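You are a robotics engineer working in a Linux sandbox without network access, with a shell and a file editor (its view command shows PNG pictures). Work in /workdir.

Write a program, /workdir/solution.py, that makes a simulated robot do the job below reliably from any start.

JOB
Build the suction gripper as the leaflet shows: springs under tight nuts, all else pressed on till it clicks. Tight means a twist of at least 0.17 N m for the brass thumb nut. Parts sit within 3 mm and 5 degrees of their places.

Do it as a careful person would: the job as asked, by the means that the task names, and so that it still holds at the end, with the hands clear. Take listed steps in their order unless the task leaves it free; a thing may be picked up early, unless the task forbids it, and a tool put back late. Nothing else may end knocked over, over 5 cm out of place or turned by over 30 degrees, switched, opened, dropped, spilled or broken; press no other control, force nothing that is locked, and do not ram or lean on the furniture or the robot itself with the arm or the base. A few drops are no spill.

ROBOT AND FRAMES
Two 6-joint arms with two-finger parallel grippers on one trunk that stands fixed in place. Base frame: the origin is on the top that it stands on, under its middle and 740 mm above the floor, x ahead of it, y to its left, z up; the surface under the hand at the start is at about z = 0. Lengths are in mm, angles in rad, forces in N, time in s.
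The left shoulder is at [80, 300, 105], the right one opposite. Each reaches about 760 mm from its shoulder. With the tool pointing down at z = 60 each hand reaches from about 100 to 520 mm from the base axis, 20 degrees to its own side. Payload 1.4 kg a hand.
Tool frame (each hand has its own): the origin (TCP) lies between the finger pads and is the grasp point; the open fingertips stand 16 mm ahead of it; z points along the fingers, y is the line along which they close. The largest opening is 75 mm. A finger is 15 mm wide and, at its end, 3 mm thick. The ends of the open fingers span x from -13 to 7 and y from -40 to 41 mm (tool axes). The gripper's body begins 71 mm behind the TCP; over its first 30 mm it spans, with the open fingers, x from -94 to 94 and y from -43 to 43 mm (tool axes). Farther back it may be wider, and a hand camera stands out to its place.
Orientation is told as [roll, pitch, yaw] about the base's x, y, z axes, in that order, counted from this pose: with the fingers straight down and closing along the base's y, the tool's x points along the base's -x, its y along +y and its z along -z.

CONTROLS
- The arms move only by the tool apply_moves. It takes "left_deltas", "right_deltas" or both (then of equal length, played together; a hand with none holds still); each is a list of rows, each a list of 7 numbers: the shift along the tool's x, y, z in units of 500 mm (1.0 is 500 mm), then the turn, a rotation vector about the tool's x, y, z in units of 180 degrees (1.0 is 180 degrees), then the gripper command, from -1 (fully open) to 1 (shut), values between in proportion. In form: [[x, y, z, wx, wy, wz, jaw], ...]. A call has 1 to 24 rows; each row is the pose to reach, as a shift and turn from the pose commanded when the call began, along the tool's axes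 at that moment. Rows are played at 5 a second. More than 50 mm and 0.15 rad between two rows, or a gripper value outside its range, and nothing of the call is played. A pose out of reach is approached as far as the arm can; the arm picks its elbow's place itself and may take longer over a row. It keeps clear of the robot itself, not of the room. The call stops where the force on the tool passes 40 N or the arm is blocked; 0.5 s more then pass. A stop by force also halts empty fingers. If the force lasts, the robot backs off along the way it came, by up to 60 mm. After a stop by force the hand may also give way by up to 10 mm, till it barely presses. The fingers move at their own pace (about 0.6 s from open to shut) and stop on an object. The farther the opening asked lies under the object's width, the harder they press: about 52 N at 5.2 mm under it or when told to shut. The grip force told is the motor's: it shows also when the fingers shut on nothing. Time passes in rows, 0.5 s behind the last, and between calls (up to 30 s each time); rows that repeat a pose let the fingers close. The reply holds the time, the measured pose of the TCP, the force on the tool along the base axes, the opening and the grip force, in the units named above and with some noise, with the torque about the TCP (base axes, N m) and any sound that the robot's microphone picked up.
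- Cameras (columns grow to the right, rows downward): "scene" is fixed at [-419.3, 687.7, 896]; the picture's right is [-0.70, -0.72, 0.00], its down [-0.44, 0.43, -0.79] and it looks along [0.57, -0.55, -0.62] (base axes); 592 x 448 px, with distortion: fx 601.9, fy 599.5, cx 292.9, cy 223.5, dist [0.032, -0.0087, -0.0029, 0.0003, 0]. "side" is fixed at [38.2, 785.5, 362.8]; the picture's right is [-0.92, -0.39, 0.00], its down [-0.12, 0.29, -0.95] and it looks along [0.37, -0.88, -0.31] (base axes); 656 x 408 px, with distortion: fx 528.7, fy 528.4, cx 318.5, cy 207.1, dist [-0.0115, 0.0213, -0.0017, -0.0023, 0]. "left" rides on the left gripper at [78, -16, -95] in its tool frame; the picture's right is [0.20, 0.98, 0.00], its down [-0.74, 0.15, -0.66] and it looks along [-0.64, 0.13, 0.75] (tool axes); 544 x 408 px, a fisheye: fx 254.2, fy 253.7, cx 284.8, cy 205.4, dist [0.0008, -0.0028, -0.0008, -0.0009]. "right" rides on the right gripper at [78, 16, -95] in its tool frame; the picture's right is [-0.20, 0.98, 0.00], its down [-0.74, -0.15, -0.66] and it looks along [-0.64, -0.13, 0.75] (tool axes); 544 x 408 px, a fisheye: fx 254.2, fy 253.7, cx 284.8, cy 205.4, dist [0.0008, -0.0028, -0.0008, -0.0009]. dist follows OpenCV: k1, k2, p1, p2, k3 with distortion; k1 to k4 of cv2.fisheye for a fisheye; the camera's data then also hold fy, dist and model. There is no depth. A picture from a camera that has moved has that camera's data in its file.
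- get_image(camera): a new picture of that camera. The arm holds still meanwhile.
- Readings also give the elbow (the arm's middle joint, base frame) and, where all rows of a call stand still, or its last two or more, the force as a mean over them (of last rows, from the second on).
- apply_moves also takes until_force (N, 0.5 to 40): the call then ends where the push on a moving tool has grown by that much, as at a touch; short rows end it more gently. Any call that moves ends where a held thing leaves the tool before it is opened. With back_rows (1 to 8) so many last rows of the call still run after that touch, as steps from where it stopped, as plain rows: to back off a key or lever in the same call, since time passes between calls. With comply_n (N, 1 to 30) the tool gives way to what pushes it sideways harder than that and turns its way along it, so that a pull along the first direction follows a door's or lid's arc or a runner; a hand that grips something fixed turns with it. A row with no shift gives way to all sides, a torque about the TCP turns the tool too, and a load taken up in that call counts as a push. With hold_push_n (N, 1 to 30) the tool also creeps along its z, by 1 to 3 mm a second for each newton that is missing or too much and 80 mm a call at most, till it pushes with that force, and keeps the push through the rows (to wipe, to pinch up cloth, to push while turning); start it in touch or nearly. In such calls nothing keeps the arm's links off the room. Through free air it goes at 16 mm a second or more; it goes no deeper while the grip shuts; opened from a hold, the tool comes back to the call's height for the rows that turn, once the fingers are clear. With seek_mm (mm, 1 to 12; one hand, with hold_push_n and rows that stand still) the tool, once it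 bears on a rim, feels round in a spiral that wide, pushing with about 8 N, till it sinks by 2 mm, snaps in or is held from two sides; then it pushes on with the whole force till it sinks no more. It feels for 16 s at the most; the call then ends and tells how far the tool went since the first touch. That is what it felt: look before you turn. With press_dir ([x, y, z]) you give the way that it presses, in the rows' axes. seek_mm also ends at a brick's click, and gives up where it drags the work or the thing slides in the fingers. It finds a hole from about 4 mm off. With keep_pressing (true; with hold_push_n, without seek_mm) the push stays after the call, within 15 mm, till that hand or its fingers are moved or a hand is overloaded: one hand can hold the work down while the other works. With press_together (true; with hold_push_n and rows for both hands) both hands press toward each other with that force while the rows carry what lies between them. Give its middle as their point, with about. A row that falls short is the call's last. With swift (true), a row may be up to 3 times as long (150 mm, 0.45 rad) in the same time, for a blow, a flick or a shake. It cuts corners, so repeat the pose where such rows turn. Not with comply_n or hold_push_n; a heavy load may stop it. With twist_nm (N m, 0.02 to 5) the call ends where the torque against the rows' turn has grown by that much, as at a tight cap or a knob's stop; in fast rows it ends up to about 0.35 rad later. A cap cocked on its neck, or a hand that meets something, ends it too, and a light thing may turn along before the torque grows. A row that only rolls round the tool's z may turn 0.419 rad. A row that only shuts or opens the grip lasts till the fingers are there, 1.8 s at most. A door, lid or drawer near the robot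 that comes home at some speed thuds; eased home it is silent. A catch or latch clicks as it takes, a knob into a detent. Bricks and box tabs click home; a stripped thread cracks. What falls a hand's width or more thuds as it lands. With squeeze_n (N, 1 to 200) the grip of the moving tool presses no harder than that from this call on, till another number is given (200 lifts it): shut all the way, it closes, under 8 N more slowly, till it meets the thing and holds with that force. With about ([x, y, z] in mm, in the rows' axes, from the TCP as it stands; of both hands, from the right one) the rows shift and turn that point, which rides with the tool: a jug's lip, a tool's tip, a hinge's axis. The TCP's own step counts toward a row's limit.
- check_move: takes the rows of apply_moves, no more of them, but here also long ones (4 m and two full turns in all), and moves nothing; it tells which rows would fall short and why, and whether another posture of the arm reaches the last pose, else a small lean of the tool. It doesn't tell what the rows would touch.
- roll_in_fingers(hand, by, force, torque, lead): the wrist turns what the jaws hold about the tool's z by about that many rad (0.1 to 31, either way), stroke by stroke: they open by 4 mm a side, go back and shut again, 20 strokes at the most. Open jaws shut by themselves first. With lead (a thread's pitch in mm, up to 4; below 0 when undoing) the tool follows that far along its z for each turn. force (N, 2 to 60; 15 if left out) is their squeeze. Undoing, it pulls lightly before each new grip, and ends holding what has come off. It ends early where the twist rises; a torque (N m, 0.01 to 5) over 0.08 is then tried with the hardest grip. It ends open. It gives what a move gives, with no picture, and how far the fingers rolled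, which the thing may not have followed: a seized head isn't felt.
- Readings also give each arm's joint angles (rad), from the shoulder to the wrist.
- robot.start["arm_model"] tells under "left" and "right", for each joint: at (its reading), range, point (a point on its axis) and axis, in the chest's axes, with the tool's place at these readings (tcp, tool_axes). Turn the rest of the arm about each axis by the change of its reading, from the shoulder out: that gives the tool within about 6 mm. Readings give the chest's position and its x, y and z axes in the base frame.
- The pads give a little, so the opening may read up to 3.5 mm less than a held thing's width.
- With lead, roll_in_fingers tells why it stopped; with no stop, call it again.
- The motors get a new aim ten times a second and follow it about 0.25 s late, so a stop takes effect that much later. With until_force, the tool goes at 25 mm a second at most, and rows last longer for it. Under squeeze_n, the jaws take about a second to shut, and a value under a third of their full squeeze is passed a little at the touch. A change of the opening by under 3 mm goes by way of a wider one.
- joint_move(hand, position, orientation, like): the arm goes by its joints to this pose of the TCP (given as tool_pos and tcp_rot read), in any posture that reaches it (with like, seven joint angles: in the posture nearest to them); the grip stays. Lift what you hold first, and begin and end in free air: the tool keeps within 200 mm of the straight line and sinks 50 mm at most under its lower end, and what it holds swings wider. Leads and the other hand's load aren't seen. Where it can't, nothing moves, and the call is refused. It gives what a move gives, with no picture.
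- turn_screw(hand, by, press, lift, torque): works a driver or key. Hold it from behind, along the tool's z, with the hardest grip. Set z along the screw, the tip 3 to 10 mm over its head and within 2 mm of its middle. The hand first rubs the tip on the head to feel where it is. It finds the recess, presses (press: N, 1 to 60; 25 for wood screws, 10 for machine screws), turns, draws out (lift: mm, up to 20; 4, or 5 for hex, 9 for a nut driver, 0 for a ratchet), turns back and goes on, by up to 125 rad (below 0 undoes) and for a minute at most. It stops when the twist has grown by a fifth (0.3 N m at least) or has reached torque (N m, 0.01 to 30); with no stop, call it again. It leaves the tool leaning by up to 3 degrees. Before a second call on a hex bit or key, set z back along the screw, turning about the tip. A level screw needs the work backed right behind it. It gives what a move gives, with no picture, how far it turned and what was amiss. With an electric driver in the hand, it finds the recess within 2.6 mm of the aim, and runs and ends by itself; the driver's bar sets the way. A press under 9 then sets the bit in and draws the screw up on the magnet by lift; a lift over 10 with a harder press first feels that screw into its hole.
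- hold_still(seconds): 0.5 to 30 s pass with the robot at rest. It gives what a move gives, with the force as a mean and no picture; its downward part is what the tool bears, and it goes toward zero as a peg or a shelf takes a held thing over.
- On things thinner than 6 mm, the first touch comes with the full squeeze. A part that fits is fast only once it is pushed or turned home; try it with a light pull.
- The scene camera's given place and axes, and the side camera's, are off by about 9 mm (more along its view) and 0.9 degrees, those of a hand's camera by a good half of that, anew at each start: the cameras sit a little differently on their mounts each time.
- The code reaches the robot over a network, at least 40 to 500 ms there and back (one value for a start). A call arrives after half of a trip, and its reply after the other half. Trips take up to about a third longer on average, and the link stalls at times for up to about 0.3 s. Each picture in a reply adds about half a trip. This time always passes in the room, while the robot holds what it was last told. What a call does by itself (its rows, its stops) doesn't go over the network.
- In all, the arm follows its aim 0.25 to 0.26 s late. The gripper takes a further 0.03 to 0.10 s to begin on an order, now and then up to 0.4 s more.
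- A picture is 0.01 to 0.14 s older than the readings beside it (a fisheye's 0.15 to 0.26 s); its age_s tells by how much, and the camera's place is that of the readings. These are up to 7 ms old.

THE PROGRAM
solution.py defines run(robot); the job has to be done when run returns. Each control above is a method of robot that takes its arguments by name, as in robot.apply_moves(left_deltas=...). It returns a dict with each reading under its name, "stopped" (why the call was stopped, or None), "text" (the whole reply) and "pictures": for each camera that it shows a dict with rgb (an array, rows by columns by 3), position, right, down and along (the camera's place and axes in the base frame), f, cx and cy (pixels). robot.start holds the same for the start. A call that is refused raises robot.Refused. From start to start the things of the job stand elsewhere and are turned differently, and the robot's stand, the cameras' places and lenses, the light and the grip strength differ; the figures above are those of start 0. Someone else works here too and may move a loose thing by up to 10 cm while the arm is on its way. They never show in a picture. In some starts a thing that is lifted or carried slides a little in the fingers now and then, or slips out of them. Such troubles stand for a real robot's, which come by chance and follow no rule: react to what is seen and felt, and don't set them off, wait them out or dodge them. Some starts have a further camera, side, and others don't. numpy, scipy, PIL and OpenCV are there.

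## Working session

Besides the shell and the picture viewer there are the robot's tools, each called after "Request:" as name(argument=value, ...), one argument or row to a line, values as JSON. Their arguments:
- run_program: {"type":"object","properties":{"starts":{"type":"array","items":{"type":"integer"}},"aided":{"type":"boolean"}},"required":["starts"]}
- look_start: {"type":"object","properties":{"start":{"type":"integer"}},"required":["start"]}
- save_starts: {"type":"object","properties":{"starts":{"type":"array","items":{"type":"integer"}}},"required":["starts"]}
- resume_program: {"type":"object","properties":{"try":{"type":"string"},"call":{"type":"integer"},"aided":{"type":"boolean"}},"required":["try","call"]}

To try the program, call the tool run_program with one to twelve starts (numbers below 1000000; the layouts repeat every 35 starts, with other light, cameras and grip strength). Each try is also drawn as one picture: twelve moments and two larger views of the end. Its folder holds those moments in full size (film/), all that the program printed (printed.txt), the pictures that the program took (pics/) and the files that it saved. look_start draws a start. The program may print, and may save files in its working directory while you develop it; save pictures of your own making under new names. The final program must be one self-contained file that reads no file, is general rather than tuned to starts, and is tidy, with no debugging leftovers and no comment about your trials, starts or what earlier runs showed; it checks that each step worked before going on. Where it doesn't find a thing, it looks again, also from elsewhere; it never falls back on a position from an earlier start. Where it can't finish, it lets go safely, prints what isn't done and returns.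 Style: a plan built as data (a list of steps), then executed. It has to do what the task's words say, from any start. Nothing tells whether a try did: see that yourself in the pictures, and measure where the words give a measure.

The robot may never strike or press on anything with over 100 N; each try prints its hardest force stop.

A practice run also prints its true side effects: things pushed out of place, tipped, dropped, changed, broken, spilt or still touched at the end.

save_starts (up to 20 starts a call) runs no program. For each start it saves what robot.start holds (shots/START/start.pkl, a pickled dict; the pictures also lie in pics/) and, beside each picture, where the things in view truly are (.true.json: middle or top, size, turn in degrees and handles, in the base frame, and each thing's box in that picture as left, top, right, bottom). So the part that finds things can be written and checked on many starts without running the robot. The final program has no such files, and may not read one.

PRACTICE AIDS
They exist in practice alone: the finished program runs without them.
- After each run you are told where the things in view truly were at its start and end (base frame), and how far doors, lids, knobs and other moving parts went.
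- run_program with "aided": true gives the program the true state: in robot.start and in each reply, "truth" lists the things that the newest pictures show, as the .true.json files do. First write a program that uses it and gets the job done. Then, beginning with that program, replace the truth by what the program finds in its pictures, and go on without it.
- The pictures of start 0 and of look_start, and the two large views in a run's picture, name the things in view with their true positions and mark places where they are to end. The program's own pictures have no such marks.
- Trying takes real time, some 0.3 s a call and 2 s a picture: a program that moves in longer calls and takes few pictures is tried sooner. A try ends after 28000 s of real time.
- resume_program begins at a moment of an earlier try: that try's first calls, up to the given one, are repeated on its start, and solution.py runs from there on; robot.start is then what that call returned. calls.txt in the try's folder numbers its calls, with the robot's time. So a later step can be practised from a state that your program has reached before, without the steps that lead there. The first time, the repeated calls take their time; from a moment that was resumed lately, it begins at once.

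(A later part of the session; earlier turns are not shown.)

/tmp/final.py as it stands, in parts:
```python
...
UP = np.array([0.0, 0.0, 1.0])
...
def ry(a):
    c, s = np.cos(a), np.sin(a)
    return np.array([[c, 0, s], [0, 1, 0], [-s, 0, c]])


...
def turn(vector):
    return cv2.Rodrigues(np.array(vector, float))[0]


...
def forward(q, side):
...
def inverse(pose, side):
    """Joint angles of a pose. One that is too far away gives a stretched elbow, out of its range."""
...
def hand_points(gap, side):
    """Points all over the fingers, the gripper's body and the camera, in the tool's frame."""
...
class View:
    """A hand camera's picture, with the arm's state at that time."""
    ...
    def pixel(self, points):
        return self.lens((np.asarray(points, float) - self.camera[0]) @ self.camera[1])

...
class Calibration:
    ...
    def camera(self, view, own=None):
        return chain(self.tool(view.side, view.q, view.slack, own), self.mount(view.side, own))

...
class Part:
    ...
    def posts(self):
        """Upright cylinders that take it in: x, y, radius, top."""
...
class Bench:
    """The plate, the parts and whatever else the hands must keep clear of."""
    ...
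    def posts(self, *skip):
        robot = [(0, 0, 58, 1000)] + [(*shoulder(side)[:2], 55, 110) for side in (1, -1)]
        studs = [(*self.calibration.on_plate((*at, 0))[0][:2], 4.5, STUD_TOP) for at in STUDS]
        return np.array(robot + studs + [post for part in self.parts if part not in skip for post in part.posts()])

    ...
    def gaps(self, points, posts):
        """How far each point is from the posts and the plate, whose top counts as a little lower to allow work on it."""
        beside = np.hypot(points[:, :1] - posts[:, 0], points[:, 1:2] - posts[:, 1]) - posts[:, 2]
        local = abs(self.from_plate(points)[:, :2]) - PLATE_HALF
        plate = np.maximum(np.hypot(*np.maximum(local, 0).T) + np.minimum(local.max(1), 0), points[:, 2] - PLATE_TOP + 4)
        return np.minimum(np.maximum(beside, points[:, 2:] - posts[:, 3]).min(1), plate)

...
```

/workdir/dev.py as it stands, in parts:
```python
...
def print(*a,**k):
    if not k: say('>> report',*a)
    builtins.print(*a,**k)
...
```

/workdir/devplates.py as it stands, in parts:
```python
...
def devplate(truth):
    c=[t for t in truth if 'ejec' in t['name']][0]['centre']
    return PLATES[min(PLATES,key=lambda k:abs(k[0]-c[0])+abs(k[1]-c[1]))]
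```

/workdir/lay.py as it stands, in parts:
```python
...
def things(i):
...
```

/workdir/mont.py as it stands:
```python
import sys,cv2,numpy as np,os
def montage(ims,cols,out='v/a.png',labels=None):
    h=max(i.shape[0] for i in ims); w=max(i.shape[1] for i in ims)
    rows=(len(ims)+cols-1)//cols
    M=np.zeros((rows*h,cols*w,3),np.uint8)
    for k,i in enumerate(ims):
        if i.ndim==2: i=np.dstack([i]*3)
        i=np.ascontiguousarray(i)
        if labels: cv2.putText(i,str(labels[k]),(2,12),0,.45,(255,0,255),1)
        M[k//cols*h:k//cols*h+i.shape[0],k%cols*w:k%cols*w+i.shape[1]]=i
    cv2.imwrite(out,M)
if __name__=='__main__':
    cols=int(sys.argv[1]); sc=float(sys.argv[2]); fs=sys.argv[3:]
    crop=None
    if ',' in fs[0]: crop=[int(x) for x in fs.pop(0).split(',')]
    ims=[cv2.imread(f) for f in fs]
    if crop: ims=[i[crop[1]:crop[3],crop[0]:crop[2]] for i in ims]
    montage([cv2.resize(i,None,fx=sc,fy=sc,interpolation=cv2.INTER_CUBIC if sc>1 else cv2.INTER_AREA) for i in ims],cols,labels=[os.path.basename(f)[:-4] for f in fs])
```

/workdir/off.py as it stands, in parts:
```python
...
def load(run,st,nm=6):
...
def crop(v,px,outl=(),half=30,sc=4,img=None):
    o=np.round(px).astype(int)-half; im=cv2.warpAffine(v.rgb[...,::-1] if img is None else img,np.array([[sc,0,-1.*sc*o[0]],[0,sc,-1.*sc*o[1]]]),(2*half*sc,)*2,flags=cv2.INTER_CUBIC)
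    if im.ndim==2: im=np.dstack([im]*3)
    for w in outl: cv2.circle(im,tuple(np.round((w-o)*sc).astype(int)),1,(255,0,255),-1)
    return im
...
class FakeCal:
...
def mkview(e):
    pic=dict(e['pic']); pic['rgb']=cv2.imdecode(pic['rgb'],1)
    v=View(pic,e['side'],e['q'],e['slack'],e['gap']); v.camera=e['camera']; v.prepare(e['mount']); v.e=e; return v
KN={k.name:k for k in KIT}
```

```bash
cd /workdir && sed -n 415,426p runs/032_start36/out.txt | cut -c1-170; echo ...; sed -n 612,640p runs/032_start36/out.txt | sed 's/lag \[[^]]*\] //' | cut -c1-170; cat dev.py | head -120
```

```text
DONE spring at (-45, 85) on the plate {'snap': 5}
>> fetch brass thumb nut at (45, -85) on the plate 575s cpu 36
carry right brass thumb nut [ 371.57 -213.73   -0.  ] cost 0.0 lean 0.10 45 [ 382.33 -135.39   76.  ] True
>> pick 576s cpu 36
   follow17 l 593.5 p [249.8 462.2 174.7] lag [  3  14 -17  20  17  17] F [-1.  -0.6 -0.7] M [0.01, 0.0, 0.0] gap 30.5 0.0  
   before regain r 495.0 p [ 251.3 -459.   172.5] lag [-10  16 -29  23  14 -23] F [ 0.   0.2 -1.8] M [0.01, -0.02, 0.01] gap 31.3 0.0  
   regain r 594.6 p [ 253.3 -461.6  173.8] lag [ 0 -5 15 -3 -2  4] F [ 0.2 -0.8  0.3] M [0.02, 0.01, 0.01] gap 31.3 0.1  
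   follow14 r 598.4 p [ 366.3 -211.    75.9] lag [ -3  19   4 -13  18  10] F [ 0.1 -0.5  0.8] M [0.03, 0.03, 0.01] gap 44.9 0.1  
look 71 approach 1 [-0.63  0.89 -0.09]
>> report Trying again, as the brass thumb nut is no longer where it was.
>> recover 584s cpu 37
   follow6 r 601.2 p [ 366.1 -209.8  144.6] lag [ -2  24 -23  26   1  -1] F [-1.6 -0.8 -1.3] M [0.05, -0.05, 0.0] gap 44.9 0.1  
...
   regain l 990.9 p [253.5 465.3 175. ] F [0.8 1.8 0.8] M [0.02, 0.0, 0.02] gap 38.7 0.1  
   follow15 l 995.2 p [534.4 348.7  77.3] F [ 3.6 -0.6  1. ] M [0.03, 0.05, 0.06] gap 44.4 0.1  
look 87 approach 0 [ 0. -0. -0.]
   follow3 l 997.2 p [531.3 349.1  38.7] F [4.1 1.2 2. ] M [0.0, 0.05, -0.03] gap 44.4 0.0  
SETTLE 1.4 approach
look 88 approach 0 [ 0. -0. -0.]
   follow4 l 999.5 p [529.8 348.8  21.5] F [4.  0.1 0.1] M [0.01, 0.06, 0.01] gap 44.4 0.1  
SETTLE 1.0 approach
   set_op5 l 1002.1 p [529.9 348.7  21.8] F [2.  1.5 0.1] M [0.03, 0.07, -0.02] gap 23.3 33.9  
look 89 pick 0 [ 0. -0. -0.]
   follow4 l 1004.3 p [527.8 348.4  50.3] F [-0.1 -0.1 -1.6] M [0.03, -0.03, -0.03] gap 23.3 35.0  
>> put_on brass thumb nut at (-45, 85) on the plate 1066s cpu 42
   before regain l 1007.6 p [452.6 254.3 153.4] F [-2.1  1.2  0. ] M [-0.2, 0.06, 0.02] gap 0.0 1.1 stopped in row 13 (left hand): the held thing left the tool; the comma
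   regain l 1008.8 p [451.3 254.9 153.5] F [1.2 0.  0.1] M [0.01, -0.01, 0.02] gap 0.0 1.1  
>> report Trying again, as the left arm was stopped: stopped in row 13 (left hand): the held thing left the tool; the commanded pose is now the measured one.
>> recover 1074s cpu 42
   releas1 l 1009.9 p [451.7 254.8 153.1] F [-0.7 -0.2 -0.2] M [-0.01, 0.01, 0.01] gap 0.0 1.2  
   set_op2 l 1011.3 p [451.7 254.8 153.1] F [ 0.1  0.2 -0.8] M [-0.03, -0.03, -0.02] gap 14.9 0.0  
   follow2 l 1012.6 p [451.5 254.8 153.1] F [ 1.   0.3 -0.6] M [0.0, -0.04, -0.01] gap 14.9 0.1  
>> look_from 1078s cpu 42
   follow20 l 1017.9 p [457.2 295.4  90.5] F [1.9 0.  0.9] M [0.05, 0.03, 0.0] gap 74.8 0.0  
look 90 pictures 0 [ 0. -0. -0.]
   follow17 l 1022.8 p [428.3 285.3  93.6] F [ 1.1 -0.1  1.1] M [0.02, 0.04, -0.03] gap 74.8 0.1  
look 91 pictures 1 [ 0.02 -0.12  0.39]
   follow17 l 1027.8 p [411.2 260.   85.6] F [ 1.7 -0.5  0.5] M [0.02, 0.03, -0.03] gap 74.8 0.1  
look 92 pictures 0 [-0.    0.   -0.01]
   follow17 l 1032.6 p [420.  229.8  90.9] F [ 1.5 -0.4  0.9] M [-0.04, 0.04, -0.04] gap 74.8 0.1  
look 93 pictures 0 [-0.  0. -0.]
   follow17 l 1037.6 p [447.4 213.7  91.2] F [1.4 0.  1.7] M [-0.04, 0.03, -0.03] gap 74.8 0.1  
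VIEWS=[]; TRUTH=[None]; T0=time.time()
def _look(s):
    r=s.robot.get_image(camera=s.name); s.listen(r); v=View(r['pictures'][s.name],s.side,s.q,s.slack,s.gap); v.truth=TRUTH[0]=r.get('truth'); v.n=len(VIEWS)
    if 'heard' in r['text']: say('   IMG',r['text'][-60:])
    f=sys._getframe(1); tag=[]
    for _ in range(4):
        tag.append('%s'%f.f_code.co_name); f=f.f_back
    tag=[t for t in tag if t not in('look','w','<listcomp>')][0]; b=B[0]
    pic=dict(r['pictures'][s.name]); pic['rgb']=cv2.imencode('.png',pic['rgb'])[1]
    VIEWS.append(dict(pic=pic,side=s.side,q=s.q,slack=s.slack,gap=s.gap,truth=v.truth,tag=tag,move=len(MOVES),held=b.held and b.held.kind.name,grip=b.grip,parts=[(p.kind.name,p.pose,p.seat) for p in b.bench.parts]))
    return v
Arm.look=_look
_obs=Calibration.observe
def _o(s,v,f):
    b=s.tool(v.side,v.q,v.slack)[0]; r=_obs(s,v,f)
    if s is B[0].calibration:
        say('look',v.n,VIEWS[v.n]['tag'],len(r),s.tool(v.side,v.q,v.slack)[0]-b); VIEWS[v.n].update(camera=v.camera,mount=s.mount(v.side),plate=s.x[:3].copy())
    return r
Calibration.observe=_o
def true_of(p):
    """estimated world point -> true frame, by way of the plate"""
    return B[0].bench.from_plate(p)+np.r_[PL[0],0] if PL[0] is not None else p
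def nearest(kind,p):
    c=[t for t in TRUTH[0] or [] if t['name']==kind.name]
    if c:
        t=min(c,key=lambda t:norm(np.array(t['centre'])-true_of(p))); return 'true-est',np.array(t['centre'])-true_of(p),'tilt',t['tilt'],'yaw',t['yaw']
    return ()
def trace(cls,name,after=None,quiet=False):
    f=getattr(cls,name)
    def w(s,*a,**k):
        if not quiet: say('>>',name,*[x for x in a if isinstance(x,(Step,int,float,str,Trouble))],'%.0fs cpu %.0f'%(time.time()-T0,time.process_time()))
        r=f(s,*a,**k)
        if after: after(s,r,*a)
        return r
    setattr(cls,name,w)
def _map(s,r,*a):
    say('plate',s.calibration.x[:3],PL[0])
    for sg in(1,-1): o=s.calibration.own(sg); say(sg,o[:6]*57.3,o[6:9],o[20:23])
    TRUTH[0]=ROBOT[0].start.get('truth')
    for p in s.bench.parts: say('  map',p.kind.name,p.pose[0].round(),*nearest(p.kind,p.middle))
    say('COUNT',[len(s.bench.loose(k)) for k in KIT])
def _grip(s,r,*a):
    if s.held:
        p,R=chain(s.arm.pose,s.grip); say('grip',s.held.kind.name,s.grip[0],'tilt %.1f'%np.degrees(np.arccos(min(1,R[2,2]))),*nearest(s.held.kind,p+R[:,2]*s.held.kind.height/2))
def _found(s,r,k,*a):
    for p in s.bench.loose(k):
        if k in s.bench.upset and (not a or norm((p.middle-a[0])[:2])<60): say('found',k.name,p.middle.round(),'axis',p.pose[1][:,2],p.sure,*nearest(k,p.middle))
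def _carry(s,c,*a):
    if c: say('carry',c.arm.name,c.part.kind.name,c.part.pose[0],'cost %.1f lean %.2f'%(c.cost,np.arcsin(-c.grasp[1][2,0])),c.opening,c.goal[0],c.final)
B=[None]; PL=[None]; ROBOT=[None]
trace(Builder,'survey',_map); trace(Builder,'check_grip',_grip,True); trace(Planner,'choose',_carry,True)
trace(Builder,'push',lambda s,r,*a:say('push',a,'from',FROM[0],'off',s.off()),True)
trace(Builder,'is_seen',lambda s,r,p,*a:say('seen',p.kind.name,r,*nearest(p.kind,p.middle)),True)
trace(Builder,'make_fast',lambda s,r,st,p:say('DONE',st,dict(s.sounds)),True)
trace(Builder,'bears_twist',lambda s,r,*a:say('bears',r),True); trace(Builder,'search',_found,True); trace(Builder,'look_from')
for n in('fetch','pick','set_down','put_on','screw','press_home','recover'): trace(Builder,n)
FROM=[None]; _push=Builder.push
def _pu(s,*a):
    FROM[0]=s.off(); return _push(s,*a)
Builder.push=_pu
import builtins
def print(*a,**k):
    if not k: say('>> report',*a)
    builtins.print(*a,**k)
job=run
_init=Builder.__init__
def _i(s,robot):
    B[0]=s; ROBOT[0]=robot; _init(s,robot)
    if robot.start.get('truth'): PL[0]=np.array(devplate(robot.start['truth']))
Builder.__init__=_i
def run(robot):
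    watchdog(WATCH)
    try: main(robot)
    except BaseException: say(traceback.format_exc())
    finally: pickle.dump(VIEWS,open('views.pkl','wb')); pickle.dump(MOVES,open('moves.pkl','wb')); say('END %.0fs cpu %.0f'%(time.time()-T0,time.process_time()))
_glide=Arm.glide
def _gl(s,pose,*a):
    _glide(s,pose,*a)
    if sys._getframe(1).f_code.co_name=='settle': say('SETTLE %.1f'%norm(s.pose[0]-pose[0]),sys._getframe(2).f_code.co_name)
Arm.glide=_gl
```

```bash
cd /workdir && cat off.py; cat devhead.py | head -60; sed -n 250,452p src/c_vis.py | grep -n "def \|^class "
```

```text
import os,pickle,time,sys
exec(''.join(open('src/'+f).read() for f in sorted(os.listdir('src'))))
import lay,devplates
from mont import montage
np.set_printoptions(precision=2,suppress=True,linewidth=220)
def load(run,st,nm=6):
    s0=pickle.load(open(f'shots/{st}/start.pkl','rb')); cal=Calibration({1:read_mount(s0,'left'),-1:read_mount(s0,'right')}); V=[]
    for e in pickle.load(open(f'runs/{run}/views.pkl','rb')):
        v=View(e['pic'],e['side'],e['q'],e['slack'],e['gap']); v.tag=e['tag']; v.truth=e['truth']; V.append(v)
    for sg in(1,-1):
        vs=[v for v in V if v.side==sg and v.gap>74][:nm]
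        if vs: cal.set_mount(sg,*fit_mount(vs,cal.mounts[sg]))
    cal.x[:2]=devplates.devplate(lay.things(st)); cal.P[:3,:3]=np.diag([.01,.01,1e-8])
    for v in V: v.prepare(cal.mount(v.side)); v.camera=cal.camera(v)
    return cal,V
def crop(v,px,outl=(),half=30,sc=4,img=None):
    o=np.round(px).astype(int)-half; im=cv2.warpAffine(v.rgb[...,::-1] if img is None else img,np.array([[sc,0,-1.*sc*o[0]],[0,sc,-1.*sc*o[1]]]),(2*half*sc,)*2,flags=cv2.INTER_CUBIC)
    if im.ndim==2: im=np.dstack([im]*3)
    for w in outl: cv2.circle(im,tuple(np.round((w-o)*sc).astype(int)),1,(255,0,255),-1)
    return im
def load2(run):
    import glob
    V=[]
    for n,e in enumerate(pickle.load(open(glob.glob(f'runs/{run}*/views.pkl')[0],'rb'))):
        if 'camera' not in e: continue
        pic=dict(e['pic']); pic['rgb']=cv2.imdecode(pic['rgb'],1)
        v=View(pic,e['side'],e['q'],e['slack'],e['gap']); v.e=e; v.n=n; v.tag=e['tag']; v.truth=e['truth']; v.camera=e['camera']; v.mount=e['mount']; V.append(v)
    return V
class FakeCal:
    def __init__(s,pl): s.x=np.array(pl)
    on_plate=Calibration.on_plate
def mkview(e):
    pic=dict(e['pic']); pic['rgb']=cv2.imdecode(pic['rgb'],1)
    v=View(pic,e['side'],e['q'],e['slack'],e['gap']); v.camera=e['camera']; v.prepare(e['mount']); v.e=e; return v
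KN={k.name:k for k in KIT}
import signal, time, pickle, sys, traceback
np.set_printoptions(precision=2,suppress=True,linewidth=220)
OUT=None
def say(*a):
    global OUT
    if OUT is None: OUT=open('out.txt','w')
    print(*a,file=OUT,flush=True)
class Watchdog(BaseException): pass
def _alarm(*a): raise Watchdog()
def watchdog(n):
    try: signal.signal(signal.SIGALRM,_alarm); signal.alarm(n)
    except Exception as e: say('no watchdog',e)
_read=Arm.read
def _r(s,r):
    _read(s,r)
    s.extra=[l for l in r['text'].split('\n') if not l.startswith(('t:','left_','right_','chest','left joints','right joints'))]
Arm.read=_r
def show(s,tag=''):
    r=s.reply
    say('  ',tag,s.name[0],r['t'],'p',s.pose[0].round(1),'lag',((s.aim-s.q)*1000).round().astype(int),'F',s.force,'M',r[s.name+'_moment'],'gap',s.gap,r[s.name+'_finger_force'],r['stopped'] or '',s.extra or '')
_play=Arm.play
MOVES=[]
def _p(s,aims,**o):
    _play(s,aims,**o); show(s,sys._getframe(1).f_code.co_name[:6]+str(len(aims))); MOVES.append(dict(side=s.side,aim=s.aim,q=s.q,F=s.force,M=s.reply[s.name+'_moment'],gap=s.gap,fr=s.friction.copy(),t=s.reply['t']))
Arm.play=_p
_regain=Arm.regain
def _rg(s,*a):
    show(s,'before regain'); _regain(s,*a); show(s,'regain')
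Arm.regain=_rg
2:def find_edges(image, pixels, normals, reach):
13:def shifted_mount(mount, error):
17:def fit_mount(views, mount):
23:    def rim(side, error, upto):
28:    def seen(points, error):
57:class Calibration:
66:    def __init__(self, mounts):
79:    def index(self, side, part=slice(None)):
82:    def own(self, side):
85:    def set_mount(self, side, error, spread):
89:    def nearness(self, side, q):
93:    def tool(self, side, q, slack, own=None):
106:    def joints(self, side, pose, slack=0.0, rounds=4):
115:    def mount(self, side, own=None):
118:    def camera(self, view, own=None):
121:    def on_plate(self, at, plate=None):
126:    def expect(self, view, fittings):
131:        def predict(state):
139:    def observe(self, view, fittings):
170:    def anchor(self, view, pixels, plate):
180:    def lock_on(self, views):
195:def plate_guesses(view):
```

```bash
cd /workdir && cat > t50.py <<'E'
from off import *
E=pickle.load(open('runs/032_start158/views.pkl','rb')); M=pickle.load(open('runs/032_start158/moves.pkl','rb'))
ims=[cv2.imdecode(E[n]['pic']['rgb'],1)[...,::-1] for n in (47,48,49)]
cv2.imwrite('v/a.png',np.hstack(ims))
e=E[47]; print(e['q'],e['plate'])
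for t in e['truth']: print(t['name'],t['centre'],t.get('tilt'))
for m in M[e['move']-1:e['move']+2]: print(m['side'],m['q'],m['aim'],m['t'])
b=Bench(FakeCal(e['plate'])); b.parts=[Part(KN[n],p,s) for n,p,s in e['parts']]
p,R=forward(e['q'],1); print(p,R)
for dz in (0,-8,-16,-24):
    pts=hand_points(29.0,1)@R.T+np.array([327,-71,91+dz]); g=b.gaps(pts,b.posts()); i=g.argmin(); print(dz,g[i],pts[i],hand_points(29.0,1)[i])
E
timeout 100 python3 t50.py
```

```text
[ 1.    0.87  0.67  1.43  1.52 -0.52] [338.16  51.25  -0.01]
spring [506.0, 155.0, 13.0] 0
spring [184.0, 11.0, 13.0] 0
spring [304.0, 325.0, 13.0] 0
spring [255.0, 399.0, 13.0] 0
vacuum ejector [340.0, 74.0, 66.0] 0
silencer [340.0, 74.0, 87.0] 0
box probe [330.0, -69.0, 26.0] 1
blanking cap [290.0, 50.0, 59.0] 0
blanking cap [390.0, 50.0, 59.0] 0
brass thumb nut [399.0, -91.0, 8.0] 0
suction cup [434.0, 171.0, 19.0] 0
brass thumb nut [334.0, 374.0, 8.0] 0
suction cup [361.0, 190.0, 19.0] 0
brass thumb nut [528.0, 423.0, 8.0] 0
suction cup [405.0, -428.0, 19.0] 0
brass thumb nut [555.0, 327.0, 8.0] 0
1 [ 1.    0.87  0.67  1.43  1.52 -0.52] [ 1.    0.9   0.67  1.43  1.5  -0.54] 318.8
1 [ 1.    0.73  0.7   1.44  1.54 -0.51] [ 1.    0.71  0.69  1.43  1.55 -0.51] 323.8
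1 [-0.73  0.06  1.56  1.46  1.6  -0.01] [-0.73  0.08  1.54  1.49  1.61  0.  ] 339.1
[322.1 -86.9  96.6] [[-0.04  1.    0.04]
 [ 0.99  0.04 -0.16]
 [-0.17  0.04 -0.99]]
0 21.608218783857225 [310.22 -68.55  73.61] [  5.9 -17.3  16. ]
-8 13.608218783857225 [310.22 -68.55  65.61] [  5.9 -17.3  16. ]
-16 5.713130914836427 [313.01 -68.43  57.71] [  5.9 -14.5  16. ]
-24 2.0038066758993214 [341.97 -67.18  50.8 ] [ 5.9 14.5 16. ]
```

View /workdir/v/a.png

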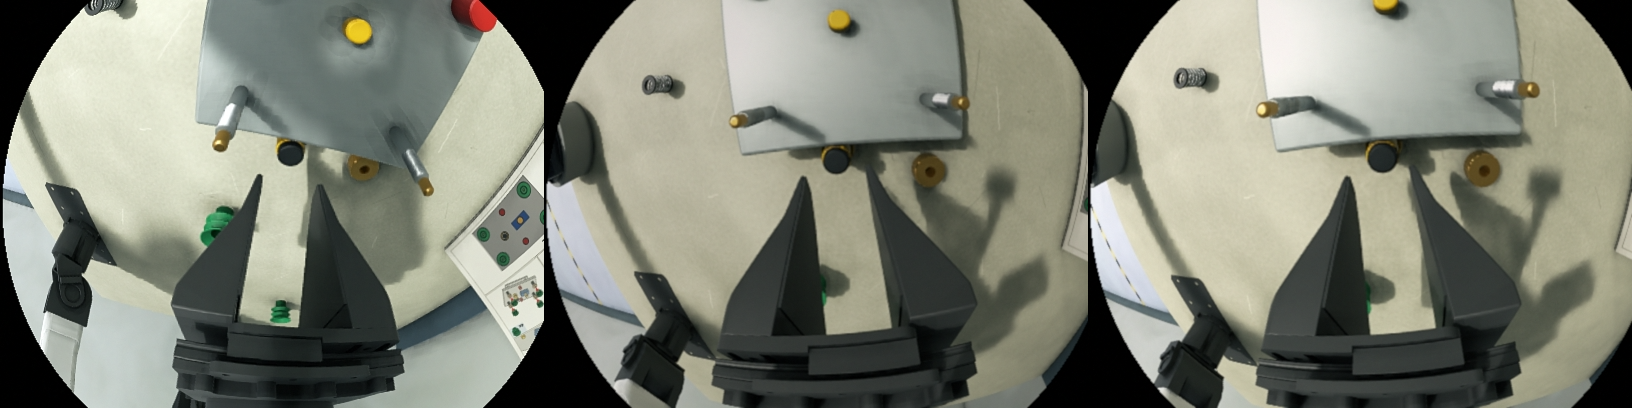

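```bash
cd /workdir && grep -n "31[89]\.\|32[01]\." runs/032_start158/calls.txt | cut -c1-400 | head; cat > t51.py <<'E'
from off import *
M=pickle.load(open('runs/032_start158/moves.pkl','rb'))
for m in M:
    if 300<m['t']<325: print(m['side'],m['t'],(1000*(m['aim']-m['q'])).round(),m['fr'],forward(m['q'],1)[0],forward(m['aim'],1)[0])
E
timeout 100 python3 t51.py; grep -n "before regain l 320.6" runs/032_start158/out.txt
```

```text
153:153 318.8 s apply_moves
154:154 319.1 s get_image
155:155 320.6 s apply_moves
156:156 321.6 s joint_move
603:603 1319.4 s apply_moves
1 300.1 [ -7.  16.  23. -29.  -1.  10.] [0.83 0.94 0.89 0.88 1.1  1.16] [337.7  63.7 109.2] [339.95  64.17  97.67]
1 303.9 [-1. 27. 17.  4.  1.  1.] [0.83 0.94 0.89 0.88 1.1  1.16] [336.4  64.4 101.2] [332.43  68.32  88.17]
1 304.8 [-1.  1.  2.  0. -2. -1.] [0.83 0.94 0.89 0.88 1.1  1.16] [336.8  64.2 102. ] [336.4  64.4 101.2]
1 306.1 [-1.  1.  2.  0. -2. -1.] [0.83 0.94 0.89 0.88 1.1  1.16] [336.7  64.  102. ] [336.4  64.4 101.2]
1 307.9 [  1.  27. -28.  29.   1.   3.] [0.83 0.94 0.89 0.88 1.1  1.16] [336.9  64.  148. ] [336.54  64.13 145.7 ]
1 318.8 [  0.  30.  -4.  -1. -20. -16.] [0.83 0.94 0.89 0.88 1.1  1.16] [322.1 -86.9  96.6] [320.14 -89.15  83.85]
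1 323.8 [ -3. -21.  -2. -11.  15.   6.] [0.8  0.97 0.85 0.84 1.12 1.18] [320.1 -78.4 154.4] [324.06 -77.88 164.79]
237:   before regain l 320.6 p [323.9 -63.5  66.9] lag [ -9 -57  21 -48 -22 -13] F [0.4 0.  0.2] M [0.0, -0.03, 0.01] gap 29.4 0.0 stopped in row 2 (left hand): the force on the tool passed its limit at 40 N (the readings are from after the stop); the commanded pose is now the measured one ['stops so far: 1, the hardest at 40 N', 'stopped in row 2 (left hand): the force on the tool passed its limit at 40 N (the readings are from after the stop); the commanded pose is now the measured one']
```

```bash
cd /workdir && cat > t51.py <<'E'
from off import *
M=pickle.load(open('runs/032_start158/moves.pkl','rb'))
m=[m for m in M if m['t']==318.8][0]
p,R=forward(m['q'],1); lag=np.array([-9,-57,21,-48,-22,-13])/1000
np.set_printoptions(precision=3)
print(m['q'],m['aim'])
for dl in (0,-0.03,-0.06,0.03):
    qt=inverse((p-16*UP,R@ry(dl)),1); print(dl,qt,forward(qt-lag,1)[0]-p, (forward(qt,1)[0]-forward(qt-lag,1)[0]))
print(forward([m for m in M if m['t']==323.8][0]['q'],1)[1][2],R[2])
E
timeout 100 python3 t51.py
```

```text
[ 1.004  0.872  0.674  1.433  1.52  -0.522] [ 1.004  0.903  0.67   1.432  1.5   -0.538]
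0 [ 1.004  0.844  0.79   1.345  1.52  -0.522] [ -5.925   7.562 -35.426] [ 5.925 -7.562 19.426]
-0.03 [ 0.999  0.802  0.865  1.286  1.504 -0.526] [ -5.891   7.422 -35.638] [ 5.891 -7.422 19.638]
-0.06 [ 0.993  0.763  0.933  1.231  1.488 -0.53 ] [ -5.862   7.29  -35.856] [ 5.862 -7.29  19.856]
0.03 [ 1.01   0.893  0.703  1.409  1.536 -0.518] [ -5.969   7.717 -35.225] [ 5.969 -7.717 19.225]
[-0.254  0.106 -0.961] [-0.165  0.037 -0.986]
```

```bash
cd /workdir && cat > t52.py <<'E'
from off import *
ims=[]
E=pickle.load(open('runs/032_start36/views.pkl','rb'))
c=[]
for n,e in enumerate(E):
    if 'camera' not in e or n<72: continue
    d=np.array([315,-155,8])-e['camera'][0]
    v=View(dict(e['pic'],rgb=None),e['side'],e['q'],e['slack'],e['gap']); v.camera=e['camera']; px=v.pixel((315,-155,8))
    if 60<px[0]<480 and 30<px[1]<230: c.append((-d[2]/max(d[1],1),n,px))
c.sort(key=lambda x:x[0]); last=-1
for s,n,px in c:
    if s-last<0.1: continue
    last=s; v=mkview(E[n]); print(n,s,v.camera[0]); ims.append(crop(v,px,(),60,3))
    if len(ims)==8: break
cv2.imwrite('v/a.png',np.vstack([np.hstack(ims[:4]),np.hstack(ims[4:8])]))
E
timeout 100 python3 t52.py; python3 - <<'E'
from PIL import Image
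im=Image.open('/workdir/shots/0/pics/000_side.png') if __import__('os').path.exists('/workdir/shots/0/pics/000_side.png') else Image.open('/workdir/start0/pics/000_side.png')
im.crop((180,170,460,330)).resize((1120,640),Image.BICUBIC).save('/workdir/v/b.png')
E
```

```text
76 1.026089137359945 [ 378.26 -326.18  183.65]
143 1.1702715246686548 [ 353.12 -305.31  183.9 ]
232 1.3249689923106902 [ 268.84 -287.46  183.5 ]
228 1.8217244041133613 [ 348.7  -265.76  209.77]
147 1.9220215044026172 [ 261.88 -260.49  210.75]
238 2.053542226126629 [ 349.7  -265.15  234.19]
121 2.267838615536273 [ 172.13 -272.26  273.94]
81 3.109210234307435 [ 435.   -219.58  208.78]
```

View /workdir/v/a.png

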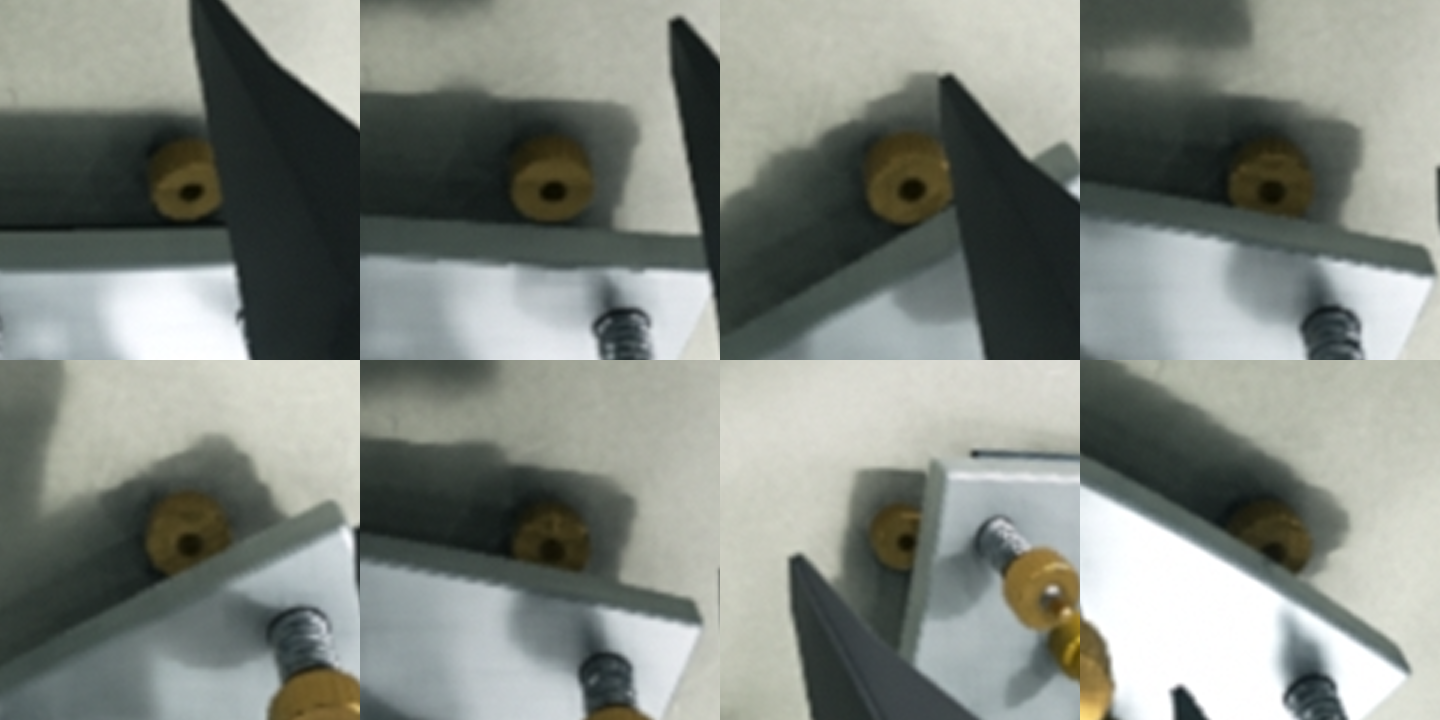

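View /workdir/v/b.png

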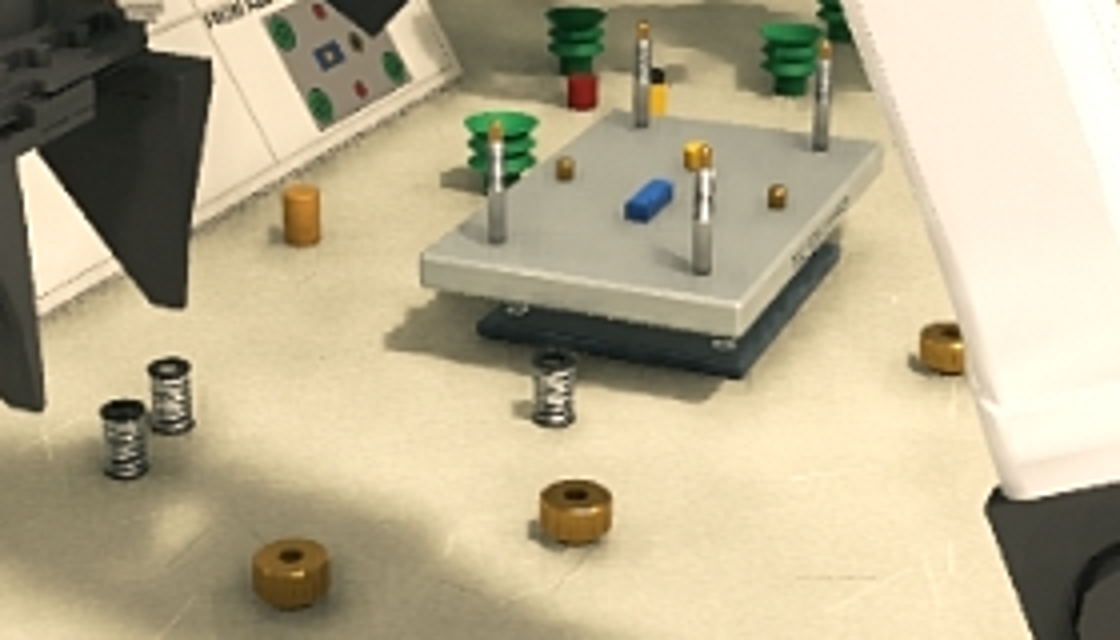

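```bash
cd /workdir && cat > t53.py <<'E'
from off import *
from scipy.optimize import least_squares
s=pickle.load(open('shots/0/start.pkl','rb'))['pictures']['side']
R=np.array([s['right'],s['down'],s['along']]).T; c=np.array(s['position']); K=np.array([[s['f'],0,s['cx']],[0,s['fy'],s['cy']],[0,0,1]])
pl=np.r_[devplates.devplate(lay.things(0)),0]; print(pl)
def pr(P,x): 
    return cv2.projectPoints(np.array((P+pl-c-x[:3])@(R@turn(x[3:6])),float),np.zeros(3),np.zeros(3),K,np.array(s['dist']))[0][:,0]
px=lambda a:(np.array(a)+.5)/4-.5+(180,170)
def res(x):
    hx,hy,zb=x[6:]
    P=np.array([(68,108,50),(-68,108,50),(-68,-108,50),(68,-108,50),(45,85,102),(-45,85,102),(-45,-85,102),(45,-85,102),(68,108,zb),(-68,108,zb),(hx,hy,0),(-hx,hy,0),(-hx,-hy,0)],float)
    return np.r_[(pr(P,x)-px([(421,255),(740,303),(881,143),(617,110),(495,120),(706,143),(826,40),(644,20),(421,287),(740,337),(476,337),(742,379),(839,262)])).ravel(),x[:3]/20]
r=least_squares(res,np.r_[np.zeros(6),55,90,38]); print(r.x,r.fun)
E
timeout 100 python3 t53.py
```

```text
[340 -50   0]
[ 6.53 -8.38 -7.5   0.   -0.    0.   59.16 72.97 34.63] [-0.08 -0.87 -0.04 -0.71  0.4  -0.52 -0.63 -0.33 -0.14  0.07 -0.14  0.94  0.08  0.34 -0.3   0.58  0.12 -0.07 -0.31  0.05  0.57  0.01  0.2   0.55  0.27 -0.04  0.33 -0.42 -0.37]
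```

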